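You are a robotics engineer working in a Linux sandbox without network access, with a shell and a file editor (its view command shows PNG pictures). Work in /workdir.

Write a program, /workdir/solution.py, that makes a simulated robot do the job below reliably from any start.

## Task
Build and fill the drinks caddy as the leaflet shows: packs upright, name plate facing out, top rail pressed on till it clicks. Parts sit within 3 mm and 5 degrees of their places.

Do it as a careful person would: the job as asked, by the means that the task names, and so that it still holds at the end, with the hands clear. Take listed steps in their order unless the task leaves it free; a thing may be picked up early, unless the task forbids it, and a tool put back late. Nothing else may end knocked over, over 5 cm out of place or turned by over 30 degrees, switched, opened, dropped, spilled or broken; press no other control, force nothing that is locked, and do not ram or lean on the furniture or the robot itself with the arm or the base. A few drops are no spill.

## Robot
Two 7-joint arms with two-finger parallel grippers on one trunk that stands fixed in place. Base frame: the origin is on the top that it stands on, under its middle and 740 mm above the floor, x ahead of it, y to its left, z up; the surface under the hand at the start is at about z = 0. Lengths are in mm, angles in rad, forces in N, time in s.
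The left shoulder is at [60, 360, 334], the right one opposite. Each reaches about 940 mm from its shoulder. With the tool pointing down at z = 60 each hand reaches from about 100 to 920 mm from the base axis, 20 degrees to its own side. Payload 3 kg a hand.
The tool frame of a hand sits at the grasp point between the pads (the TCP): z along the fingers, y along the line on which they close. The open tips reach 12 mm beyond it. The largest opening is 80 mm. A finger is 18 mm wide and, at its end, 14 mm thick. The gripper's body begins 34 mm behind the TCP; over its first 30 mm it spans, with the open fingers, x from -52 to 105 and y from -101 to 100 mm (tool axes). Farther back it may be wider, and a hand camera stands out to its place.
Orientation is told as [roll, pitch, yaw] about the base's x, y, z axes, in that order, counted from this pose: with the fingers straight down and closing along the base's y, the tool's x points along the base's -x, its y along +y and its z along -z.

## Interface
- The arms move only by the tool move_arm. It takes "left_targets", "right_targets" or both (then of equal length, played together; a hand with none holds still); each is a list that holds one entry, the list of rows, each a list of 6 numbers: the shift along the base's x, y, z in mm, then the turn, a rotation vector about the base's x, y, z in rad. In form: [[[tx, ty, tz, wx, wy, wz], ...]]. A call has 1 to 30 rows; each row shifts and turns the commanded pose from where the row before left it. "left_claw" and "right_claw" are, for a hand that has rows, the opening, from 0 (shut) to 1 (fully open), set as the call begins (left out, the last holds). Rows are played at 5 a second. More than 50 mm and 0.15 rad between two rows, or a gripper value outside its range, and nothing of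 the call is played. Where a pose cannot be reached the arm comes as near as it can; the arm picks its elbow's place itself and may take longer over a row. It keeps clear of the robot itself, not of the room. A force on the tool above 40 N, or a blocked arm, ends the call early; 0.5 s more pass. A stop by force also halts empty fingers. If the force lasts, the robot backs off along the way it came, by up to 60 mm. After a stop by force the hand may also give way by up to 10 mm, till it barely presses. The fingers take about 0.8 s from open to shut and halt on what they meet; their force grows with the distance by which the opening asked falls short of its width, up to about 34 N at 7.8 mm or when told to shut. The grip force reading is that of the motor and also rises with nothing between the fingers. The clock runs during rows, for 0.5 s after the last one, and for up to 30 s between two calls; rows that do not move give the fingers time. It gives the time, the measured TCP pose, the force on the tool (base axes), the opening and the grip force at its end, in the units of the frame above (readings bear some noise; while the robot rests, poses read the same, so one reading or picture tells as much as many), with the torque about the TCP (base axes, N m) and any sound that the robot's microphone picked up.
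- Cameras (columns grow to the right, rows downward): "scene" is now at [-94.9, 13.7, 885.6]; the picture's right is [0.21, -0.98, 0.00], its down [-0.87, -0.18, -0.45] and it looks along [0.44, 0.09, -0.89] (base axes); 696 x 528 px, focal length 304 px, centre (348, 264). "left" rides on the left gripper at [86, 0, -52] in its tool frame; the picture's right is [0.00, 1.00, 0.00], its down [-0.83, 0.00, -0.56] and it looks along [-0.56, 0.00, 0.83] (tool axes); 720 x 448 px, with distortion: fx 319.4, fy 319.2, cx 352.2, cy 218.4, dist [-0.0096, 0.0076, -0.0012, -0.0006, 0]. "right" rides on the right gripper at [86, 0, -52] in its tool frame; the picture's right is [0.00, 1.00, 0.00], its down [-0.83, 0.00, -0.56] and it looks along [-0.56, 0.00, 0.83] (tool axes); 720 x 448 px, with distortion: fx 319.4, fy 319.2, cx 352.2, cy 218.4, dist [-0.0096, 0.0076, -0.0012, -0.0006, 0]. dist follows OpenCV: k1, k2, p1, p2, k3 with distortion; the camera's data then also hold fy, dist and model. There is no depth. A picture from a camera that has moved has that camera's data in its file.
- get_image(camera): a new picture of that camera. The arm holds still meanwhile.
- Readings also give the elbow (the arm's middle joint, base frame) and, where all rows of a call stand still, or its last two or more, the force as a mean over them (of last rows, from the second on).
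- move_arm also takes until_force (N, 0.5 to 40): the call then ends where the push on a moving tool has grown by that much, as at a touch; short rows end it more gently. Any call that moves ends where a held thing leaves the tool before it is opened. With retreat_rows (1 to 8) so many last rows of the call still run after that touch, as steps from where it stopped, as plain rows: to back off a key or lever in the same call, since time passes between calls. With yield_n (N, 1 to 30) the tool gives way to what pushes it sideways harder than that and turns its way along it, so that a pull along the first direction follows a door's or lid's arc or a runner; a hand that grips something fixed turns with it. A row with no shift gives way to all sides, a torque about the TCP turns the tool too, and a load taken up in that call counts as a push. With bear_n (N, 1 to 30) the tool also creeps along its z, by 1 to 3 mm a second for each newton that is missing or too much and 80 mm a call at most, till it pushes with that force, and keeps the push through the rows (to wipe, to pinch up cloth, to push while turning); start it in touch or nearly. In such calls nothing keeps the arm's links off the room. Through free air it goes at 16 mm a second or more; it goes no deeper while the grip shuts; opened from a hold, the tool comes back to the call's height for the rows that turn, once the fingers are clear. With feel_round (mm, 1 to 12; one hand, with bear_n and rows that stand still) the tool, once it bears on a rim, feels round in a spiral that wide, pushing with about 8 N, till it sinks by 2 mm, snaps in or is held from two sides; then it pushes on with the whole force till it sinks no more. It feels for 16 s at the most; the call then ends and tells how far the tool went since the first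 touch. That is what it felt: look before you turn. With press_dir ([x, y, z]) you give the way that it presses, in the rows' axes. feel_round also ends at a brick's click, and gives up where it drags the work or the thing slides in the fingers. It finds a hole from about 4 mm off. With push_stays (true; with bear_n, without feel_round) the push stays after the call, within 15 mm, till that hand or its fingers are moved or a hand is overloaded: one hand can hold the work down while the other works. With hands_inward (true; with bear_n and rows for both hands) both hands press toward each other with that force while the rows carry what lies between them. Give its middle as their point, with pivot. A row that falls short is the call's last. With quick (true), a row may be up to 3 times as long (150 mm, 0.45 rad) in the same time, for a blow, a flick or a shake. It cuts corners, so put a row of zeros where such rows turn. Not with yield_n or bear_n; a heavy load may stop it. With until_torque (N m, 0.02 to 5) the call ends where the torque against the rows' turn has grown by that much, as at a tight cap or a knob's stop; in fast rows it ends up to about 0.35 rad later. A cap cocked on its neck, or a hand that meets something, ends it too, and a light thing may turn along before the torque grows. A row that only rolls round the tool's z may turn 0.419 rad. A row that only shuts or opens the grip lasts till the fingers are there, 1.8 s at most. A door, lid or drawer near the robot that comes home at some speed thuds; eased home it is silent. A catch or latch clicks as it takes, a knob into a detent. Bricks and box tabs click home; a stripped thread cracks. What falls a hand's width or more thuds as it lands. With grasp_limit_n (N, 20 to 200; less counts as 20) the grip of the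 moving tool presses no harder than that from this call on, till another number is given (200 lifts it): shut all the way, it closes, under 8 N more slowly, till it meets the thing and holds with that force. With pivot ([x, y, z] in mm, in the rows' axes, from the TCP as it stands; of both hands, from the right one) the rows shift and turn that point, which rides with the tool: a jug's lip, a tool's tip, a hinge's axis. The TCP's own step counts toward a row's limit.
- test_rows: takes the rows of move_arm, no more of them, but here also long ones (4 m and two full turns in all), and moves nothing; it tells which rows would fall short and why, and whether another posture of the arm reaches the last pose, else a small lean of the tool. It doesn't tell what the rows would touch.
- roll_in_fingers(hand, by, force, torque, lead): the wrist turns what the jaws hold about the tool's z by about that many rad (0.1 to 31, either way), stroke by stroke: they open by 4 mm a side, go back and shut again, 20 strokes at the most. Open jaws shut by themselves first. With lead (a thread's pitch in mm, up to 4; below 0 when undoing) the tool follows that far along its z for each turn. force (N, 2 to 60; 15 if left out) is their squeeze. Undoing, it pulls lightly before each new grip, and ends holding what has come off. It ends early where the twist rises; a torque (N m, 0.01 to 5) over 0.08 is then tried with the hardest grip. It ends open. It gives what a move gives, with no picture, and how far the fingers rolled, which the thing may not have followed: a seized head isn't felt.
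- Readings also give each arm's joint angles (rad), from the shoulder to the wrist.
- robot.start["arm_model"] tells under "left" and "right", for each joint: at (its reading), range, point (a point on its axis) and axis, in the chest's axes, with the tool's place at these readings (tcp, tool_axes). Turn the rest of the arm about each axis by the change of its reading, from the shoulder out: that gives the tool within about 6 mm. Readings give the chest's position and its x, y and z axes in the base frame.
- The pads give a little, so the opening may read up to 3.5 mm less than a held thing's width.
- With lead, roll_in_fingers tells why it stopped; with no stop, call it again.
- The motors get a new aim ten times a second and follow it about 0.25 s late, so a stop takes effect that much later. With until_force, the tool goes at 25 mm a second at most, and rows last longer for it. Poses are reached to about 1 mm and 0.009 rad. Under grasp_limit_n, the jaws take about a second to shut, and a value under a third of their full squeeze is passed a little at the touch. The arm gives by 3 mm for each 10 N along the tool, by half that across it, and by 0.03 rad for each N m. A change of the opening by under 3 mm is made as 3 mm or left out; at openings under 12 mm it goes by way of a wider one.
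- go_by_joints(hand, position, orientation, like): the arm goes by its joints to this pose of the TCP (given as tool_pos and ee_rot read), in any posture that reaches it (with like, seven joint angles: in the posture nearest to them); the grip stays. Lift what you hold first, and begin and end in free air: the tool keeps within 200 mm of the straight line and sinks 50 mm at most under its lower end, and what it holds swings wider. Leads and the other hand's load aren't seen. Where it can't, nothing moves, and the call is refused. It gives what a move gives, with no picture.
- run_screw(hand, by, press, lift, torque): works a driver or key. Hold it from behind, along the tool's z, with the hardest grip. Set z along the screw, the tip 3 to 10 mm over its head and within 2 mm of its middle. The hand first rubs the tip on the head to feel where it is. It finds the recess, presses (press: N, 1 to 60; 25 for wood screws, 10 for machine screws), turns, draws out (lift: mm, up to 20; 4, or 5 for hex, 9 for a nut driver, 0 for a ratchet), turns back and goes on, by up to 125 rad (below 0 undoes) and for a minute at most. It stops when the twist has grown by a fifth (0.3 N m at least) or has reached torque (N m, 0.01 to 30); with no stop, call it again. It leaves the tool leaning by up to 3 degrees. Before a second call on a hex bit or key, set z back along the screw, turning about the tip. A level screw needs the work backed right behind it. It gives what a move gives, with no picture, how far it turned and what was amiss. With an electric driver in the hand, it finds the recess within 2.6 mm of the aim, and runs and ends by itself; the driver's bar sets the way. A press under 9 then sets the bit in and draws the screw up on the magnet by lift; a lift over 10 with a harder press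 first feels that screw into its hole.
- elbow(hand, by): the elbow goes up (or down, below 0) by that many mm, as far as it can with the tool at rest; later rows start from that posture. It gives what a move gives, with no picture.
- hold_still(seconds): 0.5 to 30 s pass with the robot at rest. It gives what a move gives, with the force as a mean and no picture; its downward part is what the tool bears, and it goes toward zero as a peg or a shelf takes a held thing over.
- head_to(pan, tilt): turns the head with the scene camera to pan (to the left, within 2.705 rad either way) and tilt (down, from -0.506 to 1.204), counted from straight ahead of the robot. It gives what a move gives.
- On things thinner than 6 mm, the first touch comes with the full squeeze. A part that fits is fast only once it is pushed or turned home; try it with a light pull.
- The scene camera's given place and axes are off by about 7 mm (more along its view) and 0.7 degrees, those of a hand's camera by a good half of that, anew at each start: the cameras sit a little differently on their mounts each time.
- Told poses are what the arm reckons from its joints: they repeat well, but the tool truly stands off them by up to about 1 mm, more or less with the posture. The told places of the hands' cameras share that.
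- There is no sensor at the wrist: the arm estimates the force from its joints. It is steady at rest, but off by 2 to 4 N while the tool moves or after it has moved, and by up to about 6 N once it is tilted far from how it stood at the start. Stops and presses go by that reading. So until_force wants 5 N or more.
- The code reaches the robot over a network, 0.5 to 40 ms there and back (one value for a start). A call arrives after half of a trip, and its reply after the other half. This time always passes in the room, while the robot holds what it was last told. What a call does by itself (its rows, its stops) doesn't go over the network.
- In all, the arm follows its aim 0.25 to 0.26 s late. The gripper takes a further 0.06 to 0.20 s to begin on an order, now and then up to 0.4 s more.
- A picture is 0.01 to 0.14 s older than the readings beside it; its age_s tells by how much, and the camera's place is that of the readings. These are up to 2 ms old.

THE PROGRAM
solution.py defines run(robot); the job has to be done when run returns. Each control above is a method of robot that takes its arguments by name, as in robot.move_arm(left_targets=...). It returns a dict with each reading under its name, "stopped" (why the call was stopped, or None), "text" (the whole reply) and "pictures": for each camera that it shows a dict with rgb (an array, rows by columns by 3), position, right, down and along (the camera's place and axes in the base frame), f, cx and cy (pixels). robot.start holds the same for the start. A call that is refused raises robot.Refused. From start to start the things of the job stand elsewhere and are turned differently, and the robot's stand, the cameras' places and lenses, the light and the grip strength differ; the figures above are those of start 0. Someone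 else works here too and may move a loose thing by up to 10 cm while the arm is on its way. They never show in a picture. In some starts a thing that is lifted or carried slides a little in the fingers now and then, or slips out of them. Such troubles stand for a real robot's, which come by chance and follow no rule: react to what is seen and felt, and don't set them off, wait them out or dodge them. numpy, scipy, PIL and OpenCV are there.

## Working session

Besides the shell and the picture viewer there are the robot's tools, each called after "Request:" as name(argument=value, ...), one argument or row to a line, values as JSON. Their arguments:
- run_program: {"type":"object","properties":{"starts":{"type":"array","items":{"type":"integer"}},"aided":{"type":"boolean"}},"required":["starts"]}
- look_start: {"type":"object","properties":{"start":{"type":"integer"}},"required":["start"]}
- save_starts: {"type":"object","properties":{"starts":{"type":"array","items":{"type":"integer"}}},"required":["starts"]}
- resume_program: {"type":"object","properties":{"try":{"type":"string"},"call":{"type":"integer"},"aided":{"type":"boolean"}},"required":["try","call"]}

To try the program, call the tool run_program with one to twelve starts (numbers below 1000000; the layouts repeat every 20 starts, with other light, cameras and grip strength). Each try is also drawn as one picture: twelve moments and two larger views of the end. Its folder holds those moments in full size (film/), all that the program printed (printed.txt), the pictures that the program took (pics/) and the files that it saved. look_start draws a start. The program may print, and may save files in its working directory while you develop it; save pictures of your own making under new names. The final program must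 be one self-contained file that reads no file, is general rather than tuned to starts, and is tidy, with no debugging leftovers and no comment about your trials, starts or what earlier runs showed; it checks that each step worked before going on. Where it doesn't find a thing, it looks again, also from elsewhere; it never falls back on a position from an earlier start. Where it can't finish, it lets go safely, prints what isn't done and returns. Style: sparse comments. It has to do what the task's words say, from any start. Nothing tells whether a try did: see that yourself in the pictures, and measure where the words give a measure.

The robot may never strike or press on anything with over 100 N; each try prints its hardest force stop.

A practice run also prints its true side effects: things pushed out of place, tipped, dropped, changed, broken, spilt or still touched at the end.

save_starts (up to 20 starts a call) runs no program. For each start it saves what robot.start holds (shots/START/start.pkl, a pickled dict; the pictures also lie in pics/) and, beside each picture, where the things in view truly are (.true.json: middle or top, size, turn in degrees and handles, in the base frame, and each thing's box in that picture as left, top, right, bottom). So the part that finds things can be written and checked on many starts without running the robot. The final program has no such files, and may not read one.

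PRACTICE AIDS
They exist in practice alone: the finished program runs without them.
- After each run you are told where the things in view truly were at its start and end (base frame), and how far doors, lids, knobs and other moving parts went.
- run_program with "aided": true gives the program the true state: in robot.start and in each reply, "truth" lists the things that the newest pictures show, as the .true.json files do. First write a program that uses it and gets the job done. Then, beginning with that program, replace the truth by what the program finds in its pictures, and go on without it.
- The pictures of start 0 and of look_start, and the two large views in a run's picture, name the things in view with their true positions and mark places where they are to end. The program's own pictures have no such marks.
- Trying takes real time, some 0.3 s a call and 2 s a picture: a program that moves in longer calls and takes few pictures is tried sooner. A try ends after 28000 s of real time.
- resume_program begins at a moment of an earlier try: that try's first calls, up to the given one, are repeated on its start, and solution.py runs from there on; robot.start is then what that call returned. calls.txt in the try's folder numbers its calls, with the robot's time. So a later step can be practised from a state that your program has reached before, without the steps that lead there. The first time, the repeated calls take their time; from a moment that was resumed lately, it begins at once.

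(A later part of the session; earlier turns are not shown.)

```bash
cd /workdir && cat src/h_handling.py
```

```text
# ---------------------------------------------------------------- choosing grips

# Where along a standing part the pads may go, how far below its top, and where along a lying one.
GRIPS = {PLATE: ((0, 16, 32), (7, 3), (0, 25)), SIDE: ((0, 28, 84), (8, 5), (0, 28, 84, 118)),
         MIDDLE: ((0, 28, 56, 100), (10,), (0, 28, 56, 118)), DIVIDER: ((ROW_Y,), (4.5,), (ROW_Y,)),
         RAIL: ((0, 25), (7.5,), (0, 40, 60)), PACK: ((0,), (10, 5), (0, 16, 32))}
TILTS = (0, -0.2, 0.2, -0.38, 0.38, -0.6, 0.6, -0.8, 0.8)
OPEN_BY, LET_GO_BY, TIP = 12.0, 3.0, 12.6
# How far above its place a part is when the pictures for aiming are taken.
AIMING_HEIGHTS = {PLATE: (110, 17), SIDE: (130, 17), MIDDLE: (130, 17), DIVIDER: (70,), PACK: (92,), RAIL: (55,)}

Grip = namedtuple("Grip", "cost arm grasp width spare goal", defaults=[OPEN_BY, None])


def upward(T):
    """The axis of a resting thing that points most nearly up, in its own axes."""
    k = np.abs(T[2, :3]).argmax()
    return np.eye(3)[k] * np.sign(T[2, k])


@functools.lru_cache(maxsize=None)
def grasps(shape, up):
    """The ways to take a part from its side `up`, with the hand's body and its camera clear of the part."""
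    up, (lo, hi) = np.array(up), body_of(shape)
    size, (offsets, depths, lying) = hi - lo, GRIPS[shape]
    bites, tilts = [(depth, 0) for depth in (depths if up[2] else (11, 6, 2))], TILTS
    if up[1] and shape is not PACK:
        # A fallen part is pinched by its edges with the fingertips, askew where the hand cannot share its slant.
        bites = [(overlap + size[2] / 2 * abs(skew) - TIP, skew) for overlap in (14, 9, 5.4, 3)
                 for skew in (0, -0.15, 0.15, -0.3, 0.3) if overlap + size[2] * abs(skew) < 20]
        tilts = TILTS[:5]
    offsets = offsets if up[2] else lying if up[1] or shape is PACK else (0, 11)
    offsets = sorted({x * side for x in offsets for side in (-1, 1)}, key=lambda x: (abs(x), x))
    found, body, height = [], solids(shape.boxes, np.eye(4)), size @ np.abs(up)
    for across in np.eye(3)[(up == 0) & (size < 60)]:
        along = np.cross(across, up)
        for x, (depth, skew), yaw, tilt in itertools.product(offsets, bites, (0, PI), tilts):
            axes = np.c_[along, across, up] @ rot(EX * skew)
            grasp = pose((lo + hi) / 2, axes) @ pose((x, 0, height / 2 - depth), pointing(yaw, tilt))
            if abs(x) + 8 < size @ np.abs(along) / 2 and separation(solids(np.vstack([HAND, LENS]), grasp), body) > 1:
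                cost = abs(x) / 25 + 0.1 * (bites[0][0] - depth) + 10 * abs(skew) + abs(across[0] * up[2])
                # Close before a low camera, the rail hides the caddy.
                cost += 25 * max(0.1 - tilt, 0) * (shape is RAIL and up[2] > 0)
                found.append((cost + abs(up[0]) * (3 * across[2] + size[0] / 50), grasp, size @ np.abs(axes[:, 1])))
    return found


def way_in(T):
    """The steepest direction that lies along the pads of a tool pose."""
    away = EZ - T[:3, 1] * T[2, 1]
    return away / norm(away)


def top_of(thing):
    """The point of a thing's surface above its middle."""
    lo, hi = body_of(thing.shape)
    return apply(thing.T, (lo + hi) / 2) + EZ * ((hi - lo) / 2 / np.maximum(np.abs(thing.T[2, :3]), 1e-3)).min()


def by_edges(grasp):
    return abs(grasp[2, 1]) > 0.5


def grips_from(arm, shape, up):
    return [Grip(cost, arm, grasp, width) for cost, grasp, width in grasps(shape, tuple(up))]


def effort(arm, poses, *lifts):
    """How awkward it is to hold each tool pose, and to rise from it by each of the lifts."""
    costs = [arm.postures(poses + np.outer((0, 0, up, 0), (0, 0, 0, 1)))[1] for up in (0, *lifts)]
    return np.max(costs, 0) + 2 * np.arccos(-poses[:, 2, 2].clip(-1, 1)) ** 2


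def cheapest(grips, limit=30):
    return sorted((grip for grip in grips if grip.cost < limit), key=lambda grip: grip.cost)


def beside(grip, others):
    """Those of the other grips for which the hand that has this grip leaves room."""
    if not others:
        return []
    poses = np.array([[other.grasp, other.grasp @ pose(-EZ * HOVER)] for other in others])
    theirs = np.vstack([hand(pair, other.width + OPEN_BY) for pair, other in zip(poses, others)])
    own = hand([grip.grasp, grip.grasp @ pose(-EZ * HOVER)], grip.width + OPEN_BY)
    room = separations(theirs, own, 25).reshape(len(others), -1).min(1)
    return [other._replace(cost=other.cost + (25 - free) / 10) for other, free in zip(others, room) if free > 8]


class Planner(Scene):
    def parts(self):
        return [thing for thing in self.loose() if thing.shape is not PACK]

    def movable(self, thing, fixed):
        """The loose things that can be got out of a thing's way: packs, and parts of its own kind."""
        return [other for other in self.loose() if other.shape in (PACK, thing.shape) and not other.lost
                and other is not thing and other not in fixed]

    def picks(self, thing, arm, fixed=()):
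        """The grips with which an arm reaches a resting thing."""
        def room(grip):
            return separation(hand(shifted(thing.T @ grip.grasp, 2 * EZ), grip.width + grip.spare), obstacles, 8)

        obstacles = self.obstacles([thing, *self.movable(thing, fixed)])
        grips = [grip if room(grip) > 2 else grip._replace(spare=5, cost=grip.cost + 3)
                 for grip in grips_from(arm, thing.shape, upward(thing.T))]
        grips = [grip for grip in grips if room(grip) >= 1]
        if not grips:
            return []
        poses, free = thing.T @ np.array([grip.grasp for grip in grips]), np.array([room(grip) for grip in grips])
        cost = effort(arm, poses, HOVER, 60) + (8 - free) / 5 + (arm.side in self.parked)
        for missed in thing.missed:
            cost += [2 * (norm(gap(missed.grasp, grip.grasp)[:3]) < 8) + 2 * (missed.arm is arm)
                     + 4 * (missed.arm is arm and np.allclose(missed.grasp, grip.grasp)) for grip in grips]
        grips = cheapest([grip._replace(cost=grip.cost + more) for grip, more in zip(grips, cost)], 50)
        # Of pinches that differ only in depth and skew, the best will do.
        return cheapest({tuple(grip.grasp[0].round(2)) if by_edges(grip.grasp) else k: grip for k, grip in enumerate(grips[::-1])}.values(), 50)

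    def deliveries(self, thing, grips, goals):
        """One arm's grips, each with every goal that it reaches."""
        pairs = [grip._replace(goal=goal) for grip in grips for goal in goals if (goal @ grip.grasp)[2, 2] < -0.3][:3000]
        if not pairs:
            return []
        height = AIMING_HEIGHTS[thing.shape][0]
        cost = effort(pairs[0].arm, np.array([grip.goal @ grip.grasp for grip in pairs]), height / 2, height)
        return cheapest([grip._replace(cost=grip.cost + more) for grip, more in zip(pairs, cost)], 60)

    def least_blocked(self, thing, grips, taking, fixed=(), leeway=0):
        """The grips that have only movable things in their way, and the fewest of those; each with these things."""
        loose = self.movable(thing, fixed)
        bodies, obstacles = [solids(other.boxes, other.T) for other in loose], self.obstacles([thing, *loose])
        found = []
        for grip, early in itertools.product(grips[:500], (0, 8, 16) if thing.shape is DIVIDER else (0,)):
            swept = []
            if taking:
                T = thing.T @ grip.grasp
                swept.append(hand([shifted(T, by) for by in (2 * EZ, HOVER * way_in(T), 100 * EZ)], grip.width + grip.spare))
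            if grip.goal is not None:
                heights = (early + leeway, HOVER, 100 - leeway)
                swept.append(hand([shifted(grip.goal @ grip.grasp, EZ * z) for z in heights], grip.width + LET_GO_BY))
            if separation(np.vstack(swept), obstacles, 4) < 0.5:
                continue
            if grip.goal is not None:
                swept.append(solids(thing.shape.boxes, shifted(grip.goal, EZ * 20)))
            blocking = [other for other, body in zip(loose, bodies) if separation(np.vstack(swept), body, 4) < 3.5]
            found.append((grip._replace(cost=grip.cost + 0.4 * early), blocking))
            if sum(not blocking for _, blocking in found) == 30:
                break
        fewest = min((len(blocking) for _, blocking in found), default=0)
        return sorted((item for item in found if len(item[1]) == fewest), key=lambda item: item[0].cost)

    def last_grips(self, thing, arm, goals, fixed=()):
        """The grips that an arm could be given in the air to take the thing to one of the goals."""
        grips = self.deliveries(thing, grips_from(arm, thing.shape, EZ), goals)
        grips = {grip.grasp.tobytes(): grip for grip in grips[::-1]}.values()
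        return self.least_blocked(thing, cheapest(grips), False, fixed)

    def free_last_grips(self, thing, arm, goals):
        return [grip for grip, blocking in self.last_grips(thing, arm, goals) if not blocking]

    def relays(self, thing, own, back):
        """The other hand's grips beside this one that leave room for one of the grips to take the thing back with."""
        sides = [grip for up in (EZ, -EZ, EX, -EX) for grip in grips_from(self.other(own.arm), thing.shape, up)]
        return (grip for grip in cheapest(beside(own, sides)) if not back or beside(grip, back))

    def choose(self, thing, goals, fixed=()):
        """The grip to take a thing with, and the packs that have to make way; without a goal if it has to change hands."""
        picks = {arm: self.picks(thing, arm, fixed) for arm in self.arms.values()}
        direct = cheapest([grip for grips in picks.values() for grip in self.deliveries(thing, grips, goals)], 60)
        options = self.least_blocked(thing, direct, True, fixed)[:1]
        if not options or options[0][1] or options[0][0].cost > 6:
            for arm, grips in picks.items():
                last = self.last_grips(thing, self.other(arm), goals, fixed)
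                best = np.inf
                for grip, blocking in self.least_blocked(thing, grips, True, fixed) if last else ():
                    for onward in cheapest(beside(grip, [other for other, _ in last if grip.cost + other.cost < best]))[:1]:
                        best = min(best, grip.cost + onward.cost)
                        options.append((grip._replace(cost=grip.cost + onward.cost + 4), blocking + last[0][1]))
        if not options and thing.shape is not PACK:
            able = [arm for arm in picks if self.last_grips(thing, arm, goals, fixed)]
            for arm, grips in picks.items() if able else ():
                back = self.free_last_grips(thing, arm, goals)
                options += itertools.islice(((grip._replace(cost=grip.cost + (15 if arm in able else 22)), blocking)
                                             for grip, blocking in self.least_blocked(thing, grips, True, fixed)
                                             if any(self.relays(thing, grip, back))), 1)
        return min(options, key=lambda option: option[0].cost + 6 * len(option[1]), default=(None, None))


# ---------------------------------------------------------------- taking, passing and setting down

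class Handler(Planner):
    def fetch(self, thing, goals, waiting=()):
        """Takes the thing so that it can go to one of goals(), after setting aside the packs in the way; gives the arm."""
        for _ in range(12):
            self.find_lost()
            grip, blocking = self.choose(thing, goals(), [*waiting, *self.parts()])
            if grip is None:
                return None
            if blocking:
                self.set_aside(blocking[0], (*waiting, thing))
            elif self.take(thing, grip):
                return grip.arm
        raise Trouble("it could not be taken")

    def take(self, thing, grip):
        arm, before, away = grip.arm, thing.T, way_in(thing.T @ grip.grasp)
        thing.missed.append(grip)
        self.travel(arm, shifted(thing.T @ grip.grasp, away * HOVER), grip.width + grip.spare)
        thing.lost = not self.spot([arm.look()], thing)
        if thing.lost or norm(gap(before, thing.T)[:2]) > 4:
            thing.missed.pop()
            return False
        if not self.close_on(thing, grip, away):
            thing.lost = not self.spot([arm.look()], thing)
            return False
        thing.missed = []
        if arm.follow(line(arm.aim, shifted(arm.aim, EZ * 12), 4) + [shifted(arm.aim, EZ * HOVER)]):
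            raise Trouble("it is stuck")
        return True

    def fingertip(self, thing, points, moves):
        """A free arm and a tool pose that put the shut fingers on one of a thing's points, with room for each of the moves."""
        poses = np.array([pose(point + TIP * EZ, pointing(yaw_of(thing.T) + k * PI / 4, tilt))
                          for point in points for k in range(8) for tilt in TILTS[:7]])
        ways = np.array([[shifted(T, move) for move in moves] for T in poses])
        room = separations(hand(ways, 0), self.obstacles([thing]), 6).reshape(len(poses), -1).min(1)
        options = []
        for arm in self.arms.values():
            costs = np.maximum(effort(arm, ways[:, 0], HOVER), effort(arm, ways[:, -1], HOVER)) + (arm.side in self.parked)
            options += [(cost - free / 2, arm, T) for T, free, cost in zip(poses, room, costs) if cost < 10 and free > -1 and not arm.held]
        return min(options, key=lambda option: option[0], default=(None,) * 3)[1:]

    def stroke(self, arm, T, move):
        """Sets the shut fingers down at a tool pose and takes along what they bear on."""
        self.travel(arm, shifted(T, EZ * HOVER), 0)
        if arm.follow(line(shifted(T, 24 * EZ), shifted(T, -8 * EZ), 3), until_force=7):
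            bearing = shifted(arm.aim, -1.5 * EZ)
            arm.follow([bearing, *line(bearing, shifted(bearing, move), 2.5)], rest=1, until_force=25)
        self.withdraw(arm)

    def settled(self, thing, T, obstacles):
        """Where a thing would lie level if it were left at T, or None if it would lie aslant."""
        for floor in FLOORS:
            rest = laid(thing.shape, T, floor)
            if separation(solids(thing.shape.boxes, shifted(rest, 1.5 * EZ)), obstacles, 1) > 0:
                below = flat(*apply(rest, (thing.shape.lo + thing.shape.hi) / 2)[:2], floor)
                return rest if separation(solids(np.array([box((-3, 3), (-3, 3), (-2, 0))]), below), obstacles, 1) < 0 else None

    def drag(self, thing, goals):
        """Slides a thing that no grip suits to where one will; failing that, makes room round it or slides it anywhere."""
        start, obstacles, possible = thing.T, self.obstacles([thing]), []
        long = (thing.shape.hi - thing.shape.lo).argmax()
        axes = rot(EZ * np.arctan2(start[1, long], start[0, long]))
        moves = [axes @ (a, b, 0) for a in (0, -60, 60, -120, 120) for b in (0, -18, 18, -36, 36, -54, 54, -80, 80)]
        ends = [(move, self.settled(thing, shifted(start, move), obstacles)) for move in moves[1:]]
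        for move, end in sorted(ends, key=lambda item: norm(item[0]) + 50 * (item[1] is None) + self.random.uniform(0, 25)):
            way = np.linspace(0 * move, move, 9)
            room = [separation(solids(thing.shape.boxes, shifted(start, step + 2.5 * EZ)), obstacles, 1) for step in way]
            free = min(room) > room[0] - 2
            arm, T = self.fingertip(thing, [top_of(thing)], way - 2 * EZ) if free or norm(move) < 20 else (None, None)
            if arm:
                thing.T = shifted(start, move) if end is None else end
                possible.append((arm, T, move, thing.T))
                suits, thing.T = free and self.choose(thing, goals, self.parts())[0], start
                if suits:
                    break
        else:
            near = [pack for pack in self.loose(PACK) if not pack.lost and 0 < norm(pack.middle - thing.middle) < 150]
            if near and thing.shape is not PACK:
                return self.set_aside(min(near, key=lambda pack: norm(pack.middle - thing.middle)), [thing])
            self.random.shuffle(possible)
        for arm, T, move, end in possible[-1:]:
            self.stroke(arm, T, move)
            thing.T = end
        thing.lost = True

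    def close_on(self, thing, grip, away):
        """Comes in from the direction `away` and grips; tells whether that worked."""
        arm, target = grip.arm, thing.T @ grip.grasp
        for start, end in ((22, 12), (12, 0)):
            lag = gap(arm.T, arm.aim) * (end == 0)
            way = [nudged(shifted(target, away * d), lag) for d in (start, end)]
            if arm.follow(way[:end > 0] + line(*way, 4), until_force=10):
                arm.shift(away * 0.8)
                break
        if norm(gap(arm.T, target)[:3]) < 3.5:
            arm.rows([STILL], 0)
            if max(grip.width - 4.5, 0.5) < arm.width < grip.width + 2:
                miss = gap(np.eye(4), inv(target) @ arm.T) * (1, 0, 1, 0, 1, 0)
                arm.held, arm.grasp = thing, grip.grasp @ nudged(np.eye(4), miss)
                arm.span, arm.opening, arm.inspected = arm.width, grip.width, False
                return True
            arm.rows([STILL], grip.width + grip.spare)
        self.withdraw(arm, away)
        return False

    def withdraw(self, arm, away=EZ):
        arm.shift(away * HOVER, 20, rest=2)

    def let_go(self, arm, by, away=EZ):
        thing, arm.held = arm.held, None
        thing.T = arm.T @ inv(arm.grasp)
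        arm.rows([STILL], arm.opening + by)
        self.withdraw(arm, away)

    def feel_grasp(self, arm, view):
        """Measures in a picture how the load sits between the fingers; tells how well that is borne out."""
        shape, axes = arm.held.shape, view.tool[:3, :3]
        start, spans, sigmas = view.tool @ inv(arm.grasp), (1.8, 2, 0.6, 0, 0, 0), (1.5, 1.5, 0.7, 0.003, 0.008, 0.01)
        if by_edges(arm.grasp):
            spans, sigmas = (2, 2, 3, 0.2, 0.06, 0), (1.5, 1.5, 2, 0.1, 0.04, 0.01)
        elif shape is DIVIDER:
            spans, sigmas = (0, *spans[1:]), (0.2, *sigmas[1:])
        T = fit([view], shape, snap([view], shape, start, spans, axes=axes), sigmas, prior=start, axes=axes)
        arm.grasp = inv(T) @ view.tool
        return support([view], shape, T, swell=2)

    def has_slid(self, arm, least=SEEN, view=None):
        """Whether a picture casts doubt on how the load sits; right after an inspection that takes more."""
        inspected, arm.inspected = arm.inspected, False
        return self.feel_grasp(arm, view or arm.look()) < least - 0.25 * inspected

    def inspect(self, arm):
        """Shows the load to the other hand's camera from the side, to find how it has slid."""
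        other, shape = self.other(arm), arm.held.shape
        angles = np.array(list(itertools.product((-1, 1), (0, 0.3), (-0.35, 0, 0.35), np.arange(4) * PI / 2)))
        relative = np.array([pose((0, 0, 25), rot(EX * side * (PI / 2 + lean)) @ rot(EY * swing) @ rot(EZ * roll)) @ pose(-EZ * 250)
                             for side, lean, swing, roll in angles]) @ inv(other.mount)
        here, k = self.meeting(arm, relative, 3 * angles[:, 1] + 6 * np.abs(angles[:, 2]))
        if here is None:
            raise Trouble("it cannot be shown to the other hand")
        self.travel(arm, here)
        view = self.view(other, here @ relative[k])
        screens, axes = [(Shape(np.vstack([HAND, finger_boxes(arm.width)])), arm.T)], arm.T[:3, :3]
        random = np.random.default_rng(0)
        slides = random.normal(size=(60000, 6)) * (9, 1, 10, 0, 0.8, 0) * random.random((60000, 1)) ** 0.5
        sway = np.kron(np.eye(2), arm.grasp[:3, :3] ** 2) @ (3, 0.5, 3, 0, 0.05, 0)
        poses = hunt([view], [ridges(view.rgb)], shape, arm.T @ twisted(np.eye(4), slides) @ inv(arm.grasp), sway, 8)
        poses = [fit([view], shape, T, (3, 0.8, 3, 0.006, 0.05, 0.006), screens, axes=axes) for T in poses]
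        T = max(poses, key=lambda T: support([view], shape, T, screens, 1))
        if support([view], shape, T, screens, 1) < SEEN:
            raise Trouble("it is not clear to see between the fingers")
        change = gap(inv(arm.grasp), inv(arm.T) @ T) * (1, 0, 1, 0, 1, 0)
        arm.grasp, arm.inspected = inv(nudged(inv(arm.grasp), change)), True
        self.feel_grasp(arm, arm.look())
        self.park(other)

    def passing(self, giver, goals):
        """Where to offer the load, and the other hand's grip: one that suits the goals, or one from which it can come back."""
        thing, taker, own = giver.held, self.other(giver), Grip(0, giver, giver.grasp, giver.opening)
        for options in (lambda: beside(own, self.free_last_grips(thing, taker, goals)),
                        lambda: list(itertools.islice(self.relays(thing, own, self.free_last_grips(thing, giver, goals)), 60))):
            grips = options()
            if grips:
                here, k = self.meeting(giver, [inv(giver.grasp) @ grip.grasp for grip in grips], [grip.cost for grip in grips])
                if here is not None:
                    return here, grips[k]
        raise Trouble("the hands cannot meet")

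    def hand_over(self, giver, goals):
        thing, taker = giver.held, self.other(giver)
        here, grip = self.passing(giver, goals)
        self.travel(giver, here)
        if self.has_slid(giver):
            return self.inspect(giver)
        thing.T = giver.T @ inv(giver.grasp)
        self.travel(taker, thing.T @ grip.grasp @ pose(-EZ * HOVER), grip.width + OPEN_BY)
        views, screens = [taker.look()], [(Shape(np.vstack([HAND, finger_boxes(giver.width)])), giver.T)]
        found = snap(views, thing.shape, thing.T, (4, 4, 3, 0, 0, 0), screens, taker.T[:3, :3])
        thing.T = fit(views, thing.shape, found, (2.5, 2.5, 1.5, 0.012, 0.012, 0.012), screens, prior=thing.T, axes=taker.T[:3, :3])
        if support(views, thing.shape, thing.T, screens, 2) < SEEN or not self.close_on(thing, grip, -taker.T[:3, 2]):
            return self.inspect(giver)
        self.let_go(giver, OPEN_BY, -giver.T[:3, 2])
        self.park(giver)

    def ready(self, thing, goals, leeway=0):
        """The grip and goal with which the held thing can come within leeway above a goal, after changing hands if need be."""
        for _ in range(6):
            arm = self.holder(thing)
            grips = self.deliveries(thing, [Grip(0, arm, arm.grasp, arm.opening)], goals)
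            for grip, _ in self.least_blocked(thing, grips, False, leeway=leeway)[:1]:
                return grip
            self.hand_over(arm, goals)
        raise Trouble("it cannot be held as it has to be")

    def spots_for(self, shape, up=EZ, shared=False):
        """Poses for a shape on the bare table, with its side `up` on top and room for a hand across its wide faces."""
        rest = laid(shape, pose(R=Rotation.align_vectors([EZ], [up])[0].as_matrix()) @ pose(-(shape.lo + shape.hi) / 2), 0)
        spots = [flat(*spot, yaw) for spot in self.bare_spots(shared) for yaw in np.arange(8) * PI / 4]
        needed = np.array([box((-75, 75), (-105, 105), (105, 260)), box(around(0, shape.hi[0] + 15), (-20, 20), (8, 105))])
        room = separations(solids(needed, spots), self.obstacles(), 10).reshape(-1, 2).min(1)
        return [spot @ rest for spot, free in zip(spots, room) if free > 5]

    def set_aside(self, thing, waiting=()):
        """Stands a thing on a bare spot, or else lays it there as it lies."""
        for up, shared in ((EZ, True), (EZ, False), (upward(thing.T), False)):
            if self.fetch(thing, lambda: self.spots_for(thing.shape, up, shared), waiting):
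                return self.set_down(thing, self.spots_for(thing.shape, up, shared))
        self.drag(thing, self.spots_for(thing.shape, upward(thing.T)))

    def set_down(self, thing, goals):
        for _ in range(3):
            grip = self.ready(thing, goals)
            arm, goal = grip.arm, grip.goal
            self.travel(arm, shifted(goal, EZ * 25) @ arm.grasp)
            if not self.has_slid(arm):
                break
            self.inspect(arm)
        else:
            raise Trouble("it does not stay put between the fingers")
        above, below = (shifted(goal, EZ * z) @ arm.grasp for z in (5, -4))
        arm.follow(line(arm.aim, above, 5, 0.05) + line(above, below, 1.5), until_force=7)
        self.let_go(arm, 20)
        thing.T = pose(thing.T[:3, 3] * (1, 1, 0) + goal[2, 3] * EZ, goal[:3, :3])
        thing.lost = not self.spot([arm.look()], thing, 7)

    def lay_down(self, arm):
        """Puts a part on the bare table as it is held, or else on what lies below it."""
        thing, T = arm.held, arm.T @ inv(arm.grasp)
        corners = apply(T, np.where(CORNERS > 0, thing.shape.hi, thing.shape.lo))
        foot = np.r_[corners.mean(0)[:2], corners[:, 2].min()]
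        poses = [flat(*spot[:2], HOVER, yaw) @ shifted(arm.T, -foot) for spot in self.bare_spots(False) for yaw in np.arange(8) * PI / 4]
        for pose_above in self.usable(arm, poses, 20, 6)[:1] if poses else ():
            self.travel(arm, pose_above)
        arm.shift(-EZ * (arm.T[2, 3] - TIP / 2), 4, until_force=7)
        self.let_go(arm, 20)
        thing.lost = True

    def empty_hands(self):
        for arm in self.arms.values():
            if arm.held:
                try:
                    self.set_down(arm.held, self.spots_for(arm.held.shape))
                except Trouble as trouble:
                    print("Trying again:", trouble)
        for arm in self.arms.values():
            if arm.held:
                self.lay_down(arm)
```

```bash
cd /workdir && cat src/i_job.py
```

```text
# ---------------------------------------------------------------- the job

# The heights at which a part that goes straight down changes between creeping and moving freely.
STRAIGHT_IN = {DIVIDER: (50, 43, 26, 19, 4, -3), PACK: (51, 43, 4, -3), RAIL: (40, 33, 18, 10)}
# Where else to try, along the camera's line of sight, in which a picture tells least.
SIDE_STEPS = {DIVIDER: (0, 2, -2), PACK: (0, 2.5, -2.5), RAIL: (0, 1.6, -1.6)}
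# The height under which a part has passed all that it can catch on.
LOOSE_AT = {PLATE: 4.5, SIDE: 4.5, MIDDLE: 4.5, DIVIDER: 19.5, PACK: 20, RAIL: 3}


def either_way(x, y, z, yaw=0.0):
    return [flat(x, y, z, yaw), flat(x, y, z, yaw + PI)]


def steps():
    """The leaflet's steps, each a list of tasks in free order: a name, a shape and the poses on the base that will do."""
    def row(flavours, y):
        return [(name, PACK, either_way(x, y, BASE_TOP)) for name, x in zip(flavours, CELL_X)]

    return [[("name plate", PLATE, [flat(0, PLATE_Y, GROOVE_FLOOR)])],
            [("long side", SIDE, either_way(0, y, GROOVE_FLOOR)) for y in (-SIDE_Y, SIDE_Y)],
            [("middle wall", MIDDLE, either_way(0, 0, GROOVE_FLOOR))],
            [("divider", DIVIDER, either_way(x, 0, BASE_TOP, PI / 2)) for x in NOTCH_X],
            row(BACK_ROW, ROW_Y), row(FRONT_ROW, -ROW_Y),
            [("top rail", RAIL, either_way(0, 0, WALL_TOP))]]


class Job(Handler):
    def todo(self):
        """The steps with the tasks that no part fulfils."""
        taken = [thing.home[:3, 3] for thing in self.things if thing.home is not None]
        left = [[task for task in step if all(norm(task[2][0][:3, 3] - at) > 1 for at in taken)] for step in steps()]
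        return [step for step in left if step]

    def goals(self, homes):
        return [self.base.T @ home for home in homes]

    def easiest(self, tasks):
        """Shares out the parts among the tasks; gives the task with the least in its way, and its part."""
        def distance(task):
            return min(norm((self.goals(task[2])[0][:3, 3] - arm.shoulder)[:2]) for arm in self.arms.values())

        tasks = sorted(tasks, key=distance)
        # Close to a shoulder the hand has to lean over the next cells, so they stay empty till then.
        if tasks[0][1] is PACK and distance(tasks[0]) < 250:
            del tasks[1:]
        things = [thing for thing in self.loose() if any(thing.name == task[0] for task in tasks)]
        cost, blocked = np.full((2, len(tasks), len(things)), 999.0)
        for (i, (name, _, homes)), (j, thing) in itertools.product(enumerate(tasks), enumerate(things)):
            if thing.name == name:
                grip, blocking = self.choose(thing, self.goals(homes))
                cost[i, j] = grip.cost if grip else 99
                blocked[i, j] = sum(1 if other.shape is PACK else 9 for other in blocking) if grip else 99
        i, j = min(zip(*linear_sum_assignment(cost ** 2 + 30 * (blocked % 9))), key=lambda pair: blocked[pair])
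        return tasks[i], things[j]

    def work(self):
        self.survey()
        setbacks = 0
        while self.todo():
            try:
                self.empty_hands()
                self.find_lost()
                task, thing = self.easiest(self.todo()[0])
                self.install(thing, task[2])
                setbacks = 0
            except Trouble as trouble:
                setbacks += 1
                if setbacks > 12:
                    raise
                print("Trying again:", trouble)

    def install(self, thing, homes):
        """Takes a part and puts it in its place, trying again for as long as it is still in hand."""
        if thing.shape is PLATE:
            self.read_plate(thing)
        for wall in self.loose(MIDDLE) if thing.shape is SIDE else ():
            if overlaps(MIDDLE, wall.T, [(Shape(BASE.boxes + GROW * 30), self.base.T)]):
                self.set_aside(wall)
        if thing.shape is RAIL:
            self.review()
            self.right_tipped()
        if thing.shape is PACK and self.choose(thing, self.goals(homes))[0] is None:
            self.set_aside(thing)
        if not self.fetch(thing, lambda: self.goals(homes)):
            self.drag(thing, self.goals(homes))
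            raise Trouble("the %s lay where no grip suited it" % thing.name)
        for attempt in range(6):
            try:
                if attempt:
                    self.inspect(self.holder(thing))
                grip = self.ready(thing, self.goals(homes), LOOSE_AT[thing.shape])
                home = min(homes, key=lambda home: norm(gap(self.base.T @ home, grip.goal)[3:]))
                return self.insert(grip.arm, home)
            except Trouble as trouble:
                if not self.holder(thing):
                    raise
                print("Trying again:", trouble)
        raise Trouble("the %s would not go in" % thing.name)

    def aim(self, arm, home, trusting=False):
        """Hovers over the place and measures base and load in the same picture."""
        self.right_tipped()
        shape, before = arm.held.shape, self.base.T
        self.travel(arm, shifted(before @ home, EZ * AIMING_HEIGHTS[shape][0]) @ arm.grasp)
        view = arm.look()
        if self.has_slid(arm, 0.6, view):
            raise Trouble("it may have slid in the fingers")
        seen = self.spot([view], self.base)
        self.note_leans([view], [SIDE] * (shape is DIVIDER))
        if any(thing.tipped for thing in self.things) or not (seen or trusting):
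            self.park(arm)
            if not seen:
                self.find_again(self.base)
            if trusting or norm(gap(before, self.base.T) * (1, 1, 1, 0, 0, 130)) > 4:
                raise Trouble("the caddy is not as it was")
            return self.aim(arm, home, True)
        for height in AIMING_HEIGHTS[shape][1:]:
            if arm.follow(line(arm.aim, shifted(self.base.T @ home, EZ * height) @ arm.grasp, 5, 0.03), rest=2, until_force=10):
                self.withdraw(arm)
                raise Trouble("something is in its way")
            view = arm.look()
            self.feel_grasp(arm, view)
            self.spot([view], self.base, 1.2)

    def review(self):
        """Looks all round the caddy for parts that have been tipped."""
        views = self.look_round(self.watcher(self.base.middle), self.base.middle, 4)
        self.spot(views, self.base)
        self.note_leans(views)

    def right_tipped(self):
        """Stands tipped parts upright again by drawing their tops across with the fingertips."""
        for thing in self.things * 3:
            if thing.tipped:
                for arm in self.arms.values():
                    if arm.held and arm.side not in self.parked:
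                        self.park(arm)
                tops = np.array([(x, 0, thing.shape.hi[2]) for x in (-28, 28)])
                move = (apply(upright(thing.T), tops[0]) - apply(thing.T, tops[0])) * (1, 1, 0)
                arm, T = self.fingertip(thing, apply(thing.T, tops), [-2 * EZ, move - 2 * EZ])
                if arm:
                    self.stroke(arm, T, move)
                    thing.home, thing.T = upright(thing.home), upright(thing.T)
                    self.review()
        for thing in self.things:
            if thing.tipped:
                print("The %s still leans." % thing.name)
                thing.home, thing.T = upright(thing.home), upright(thing.T)

    def align(self, arm, target, point, tolerance):
        """Brings a point of the load to where the target would put it. The joints stick, so each try comes from one side."""
        run_up = np.r_[2.5 * np.cross(EZ, arm.outward(target)) + 7 * EZ, 0, 0, 0.02]
        step = gap(arm.aim, target)
        for _ in range(5):
            arm.rows([step + run_up, STILL, -run_up * (1, 1, 0.4, 1, 1, 1), -run_up * (0, 0, 0.6, 0, 0, 0), STILL])
            turn = gap(arm.T, target)[5]
            error = apply(target, point) - apply(arm.T, point)
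            if norm(error[:2]) < tolerance and abs(turn) < tolerance / 70:
                break
            step = np.r_[error - np.cross(EZ * turn, arm.T[:3, :3] @ point), 0, 0, turn]

    def creep(self, arm, poses, force):
        """Goes on from where the tool is as the poses go on from the first, slowly where they lie close."""
        way = poses[:1] + [T for a, b in zip(poses, poses[1:]) for T in line(a, b, 5 if norm(gap(a, b)[:3]) > 14 else 1.8, 0.02)]
        return arm.rows([gap(a, b) for a, b in zip(way, way[1:])], until_force=force)

    def approach(self, arm, target, point, tolerance):
        above = shifted(target, EZ * 7)
        if arm.aim[2, 3] > above[2, 3] and arm.follow(line(arm.aim, above, 5, 0.03), until_force=10):
            self.withdraw(arm)
            raise Trouble("something is in its way")
        self.align(arm, target, apply(inv(arm.grasp), point), tolerance)

    def height(self, arm, goal, point=(0, 0, 0)):
        return apply(inv(goal) @ arm.T @ inv(arm.grasp), point)[2]

    def tip_in(self, arm, goal):
        """Sets one end of a wall into its groove, pushes it to the groove's end and lowers the rest."""
        length = 2 * arm.held.shape.hi[0]
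        lead = np.sign(arm.grasp[0, 3] + 30 * arm.grasp[0, 0])
        corner = EX * lead * length / 2

        def tipped(ahead, aside, z, rise):
            return goal @ pose(corner + (lead * ahead, aside, z), rot(EY * lead * rise / length)) @ pose(-corner) @ arm.grasp

        for aside in (0, 0.8, -0.8, 1.6, -1.6):
            self.approach(arm, tipped(-3, aside, GROOVE_DEPTH + 4, 11), corner, 0.35)
            self.creep(arm, [tipped(-3, aside, z, 11) for z in (GROOVE_DEPTH + 4, 4, -4)], 7)
            if self.height(arm, goal, corner) < GROOVE_DEPTH / 2:
                break
        else:
            return
        self.creep(arm, [tipped(ahead, 0, z, rise) for ahead, z, rise in
                         ((-3, 0, 11), (-2, 2.5, 11), (1.5, 2.5, 9), (2.2, 2.5, 6), (2.9, 2.5, 3), (3.2, 2, 0), (3.2, -4, 0))], 14)

    def lowest(self, arm, goal):
        """How far down the load can come before the hand meets something."""
        obstacles = self.obstacles()
        return next(z for z in np.r_[-3:60:0.5]
                    if z > 59 or separation(hand(shifted(goal, EZ * max(z, 0)) @ arm.grasp, arm.opening), obstacles, 1) > 0.3)

    def rock(self, arm, across):
        """Bears lightly on the bevels of the notches and moves to and fro, which lines up the walls."""
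        strokes = ((0, 1.5), (1.7, 0.2), (-3.4, 0.2), (4.2, 0.3), (-5, 0.3), (2.5, 0.5))
        rows = [np.r_[(across * aside - EZ * down) / 2, 0, 0, 0] for aside, down in strokes for _ in range(2)]
        arm.rows(rows + [STILL], until_force=22)

    def slide_in(self, arm, goal):
        """Lowers the load straight into its place; where it lands on a rim, tries a little to the sides."""
        shape = arm.held.shape
        heights = np.maximum(STRAIGHT_IN[shape], self.lowest(arm, goal))
        depthwise = (goal @ arm.grasp)[:3, 0] * (1, 1, 0)
        depthwise /= norm(depthwise)

        def descend(aside, heights):
            stopped = self.creep(arm, [shifted(goal, EZ * z + aside) @ arm.grasp for z in heights], 12)
            return not stopped or self.height(arm, goal) < max(heights[-1], 0) + 2.5

        for aside in np.outer(SIDE_STEPS[shape], depthwise):
            start = shifted(goal, EZ * heights[0] + aside) @ arm.grasp
            self.approach(arm, start, np.zeros(3), 0.6 if shape is PACK else 0.4)
            if descend(aside, heights):
                return
            if shape is DIVIDER and self.height(arm, goal) < NOTCH_DEPTH - BEVEL:
                self.rock(arm, goal[:3, 1])
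                high = self.height(arm, goal)
                if descend(aside, [high, *heights[heights < high], heights[-1]]):
                    return
            high = self.height(arm, goal)
            if high < LOOSE_AT[shape] + 1:
                return
            arm.shift(EZ * (heights[0] - high), 8, rest=1)

    def insert(self, arm, home):
        thing, shape = arm.held, arm.held.shape
        self.aim(arm, home)
        goal = self.base.T @ home
        if shape in STRAIGHT_IN:
            self.slide_in(arm, goal)
        else:
            self.tip_in(arm, goal)
        if shape is RAIL:
            self.press(arm, goal)
        high = self.height(arm, goal)
        if high > LOOSE_AT[shape] + 1:
            arm.shift(EZ * (min(AIMING_HEIGHTS[shape][0], 70) - high), 10)
            raise Trouble("it stopped %.0f mm above its place" % high)
        self.let_go(arm, LET_GO_BY if shape is PACK else 6)
        self.check(arm, thing, home)
        if shape is PLATE:
            self.read_plate(thing)
            if norm(gap(self.base.T @ home, thing.T)[3:]) > 1:
                raise Trouble("the name plate is the wrong way round")
        thing.T, thing.home = self.base.T @ home, home

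    def press(self, arm, goal):
        """Pushes the rail home; it has to be heard to click."""
        clicks = arm.clicks
        for force in (33, 38):
            if self.height(arm, goal) < PEG_HEIGHT - 1:
                arm.shift(-EZ * (self.height(arm, goal) + 12), 1.2, until_force=force)
            if arm.clicks > clicks:
                return
        arm.shift(EZ * 40, 10)
        raise Trouble("it did not click")

    def tamp(self, thing, high):
        """Pushes a part that stands high in its place down with the shut fingers."""
        arm, T = self.fingertip(thing, [top_of(thing)], np.outer((12, -high), EZ))
        if arm:
            self.travel(arm, shifted(T, 12 * EZ), 0)
            arm.shift(-EZ * (high + 16), 2, until_force=12)
            self.withdraw(arm)

    def sits(self, views, thing, home):
        """Tells whether the pictures show the thing in its place; if not, notes where they show it."""
        shape, screens, goal = thing.shape, self.screens(thing), self.base.T @ home
        seated = fit(views, shape, goal, (1.5, 1.5, 1, 0.02, 0.01, 0.02), screens, (3, 2, 1.3, 1))
        other = fit(views, shape, snap(views, shape, shifted(goal, 6 * EZ), (3, 3, 12, 0, 0, 0), screens), ANYHOW, screens)
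        score, doubt = (support(views, shape, T, screens, 2) for T in (seated, other))
        error = gap(goal, other)
        near = norm(error[:2]) < 3.5 and abs(error[2]) < 2.2 and norm(error[3:]) < 0.07
        if score > max(SEEN - 0.1, doubt - 0.15) or (near and doubt > SEEN - 0.1):
            thing.T = goal
            return True
        thing.T, thing.lost = other, doubt < SEEN
        return False

    def check(self, arm, thing, home):
        """Looks whether a part sits in its place, a second time from aside before believing that it does not."""
        thing.T = self.base.T @ home
        for attempt in range(3):
            views = [arm.look()] if thing.shape is PACK and not attempt else self.glance(arm, thing)
            self.spot(views, self.base, 3)
            thing.lost = False
            if self.sits(views, thing, home):
                return
            error = gap(self.base.T @ home, thing.T)
            if attempt == 1 and not thing.lost and norm(error[:2]) < 4 and 2 < error[2] < LOOSE_AT[thing.shape] + 2:
                self.tamp(thing, error[2])
                thing.T = self.base.T @ home
        raise Trouble("it does not sit in its place")

    def finish(self):
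        try:
            self.empty_hands()
        except Trouble as trouble:
            print(trouble)
        for arm in self.arms.values():
            try:
                if arm.side not in self.parked:
                    self.park(arm)
            except Trouble as trouble:
                print(trouble)


def run(robot):
    job = Job(robot)
    try:
        job.work()
    except Trouble as trouble:
        print("Giving up:", trouble)
        print("Not done:", ", ".join(name for step in job.todo() for name, _, _ in step))
    finally:
        job.finish()
```

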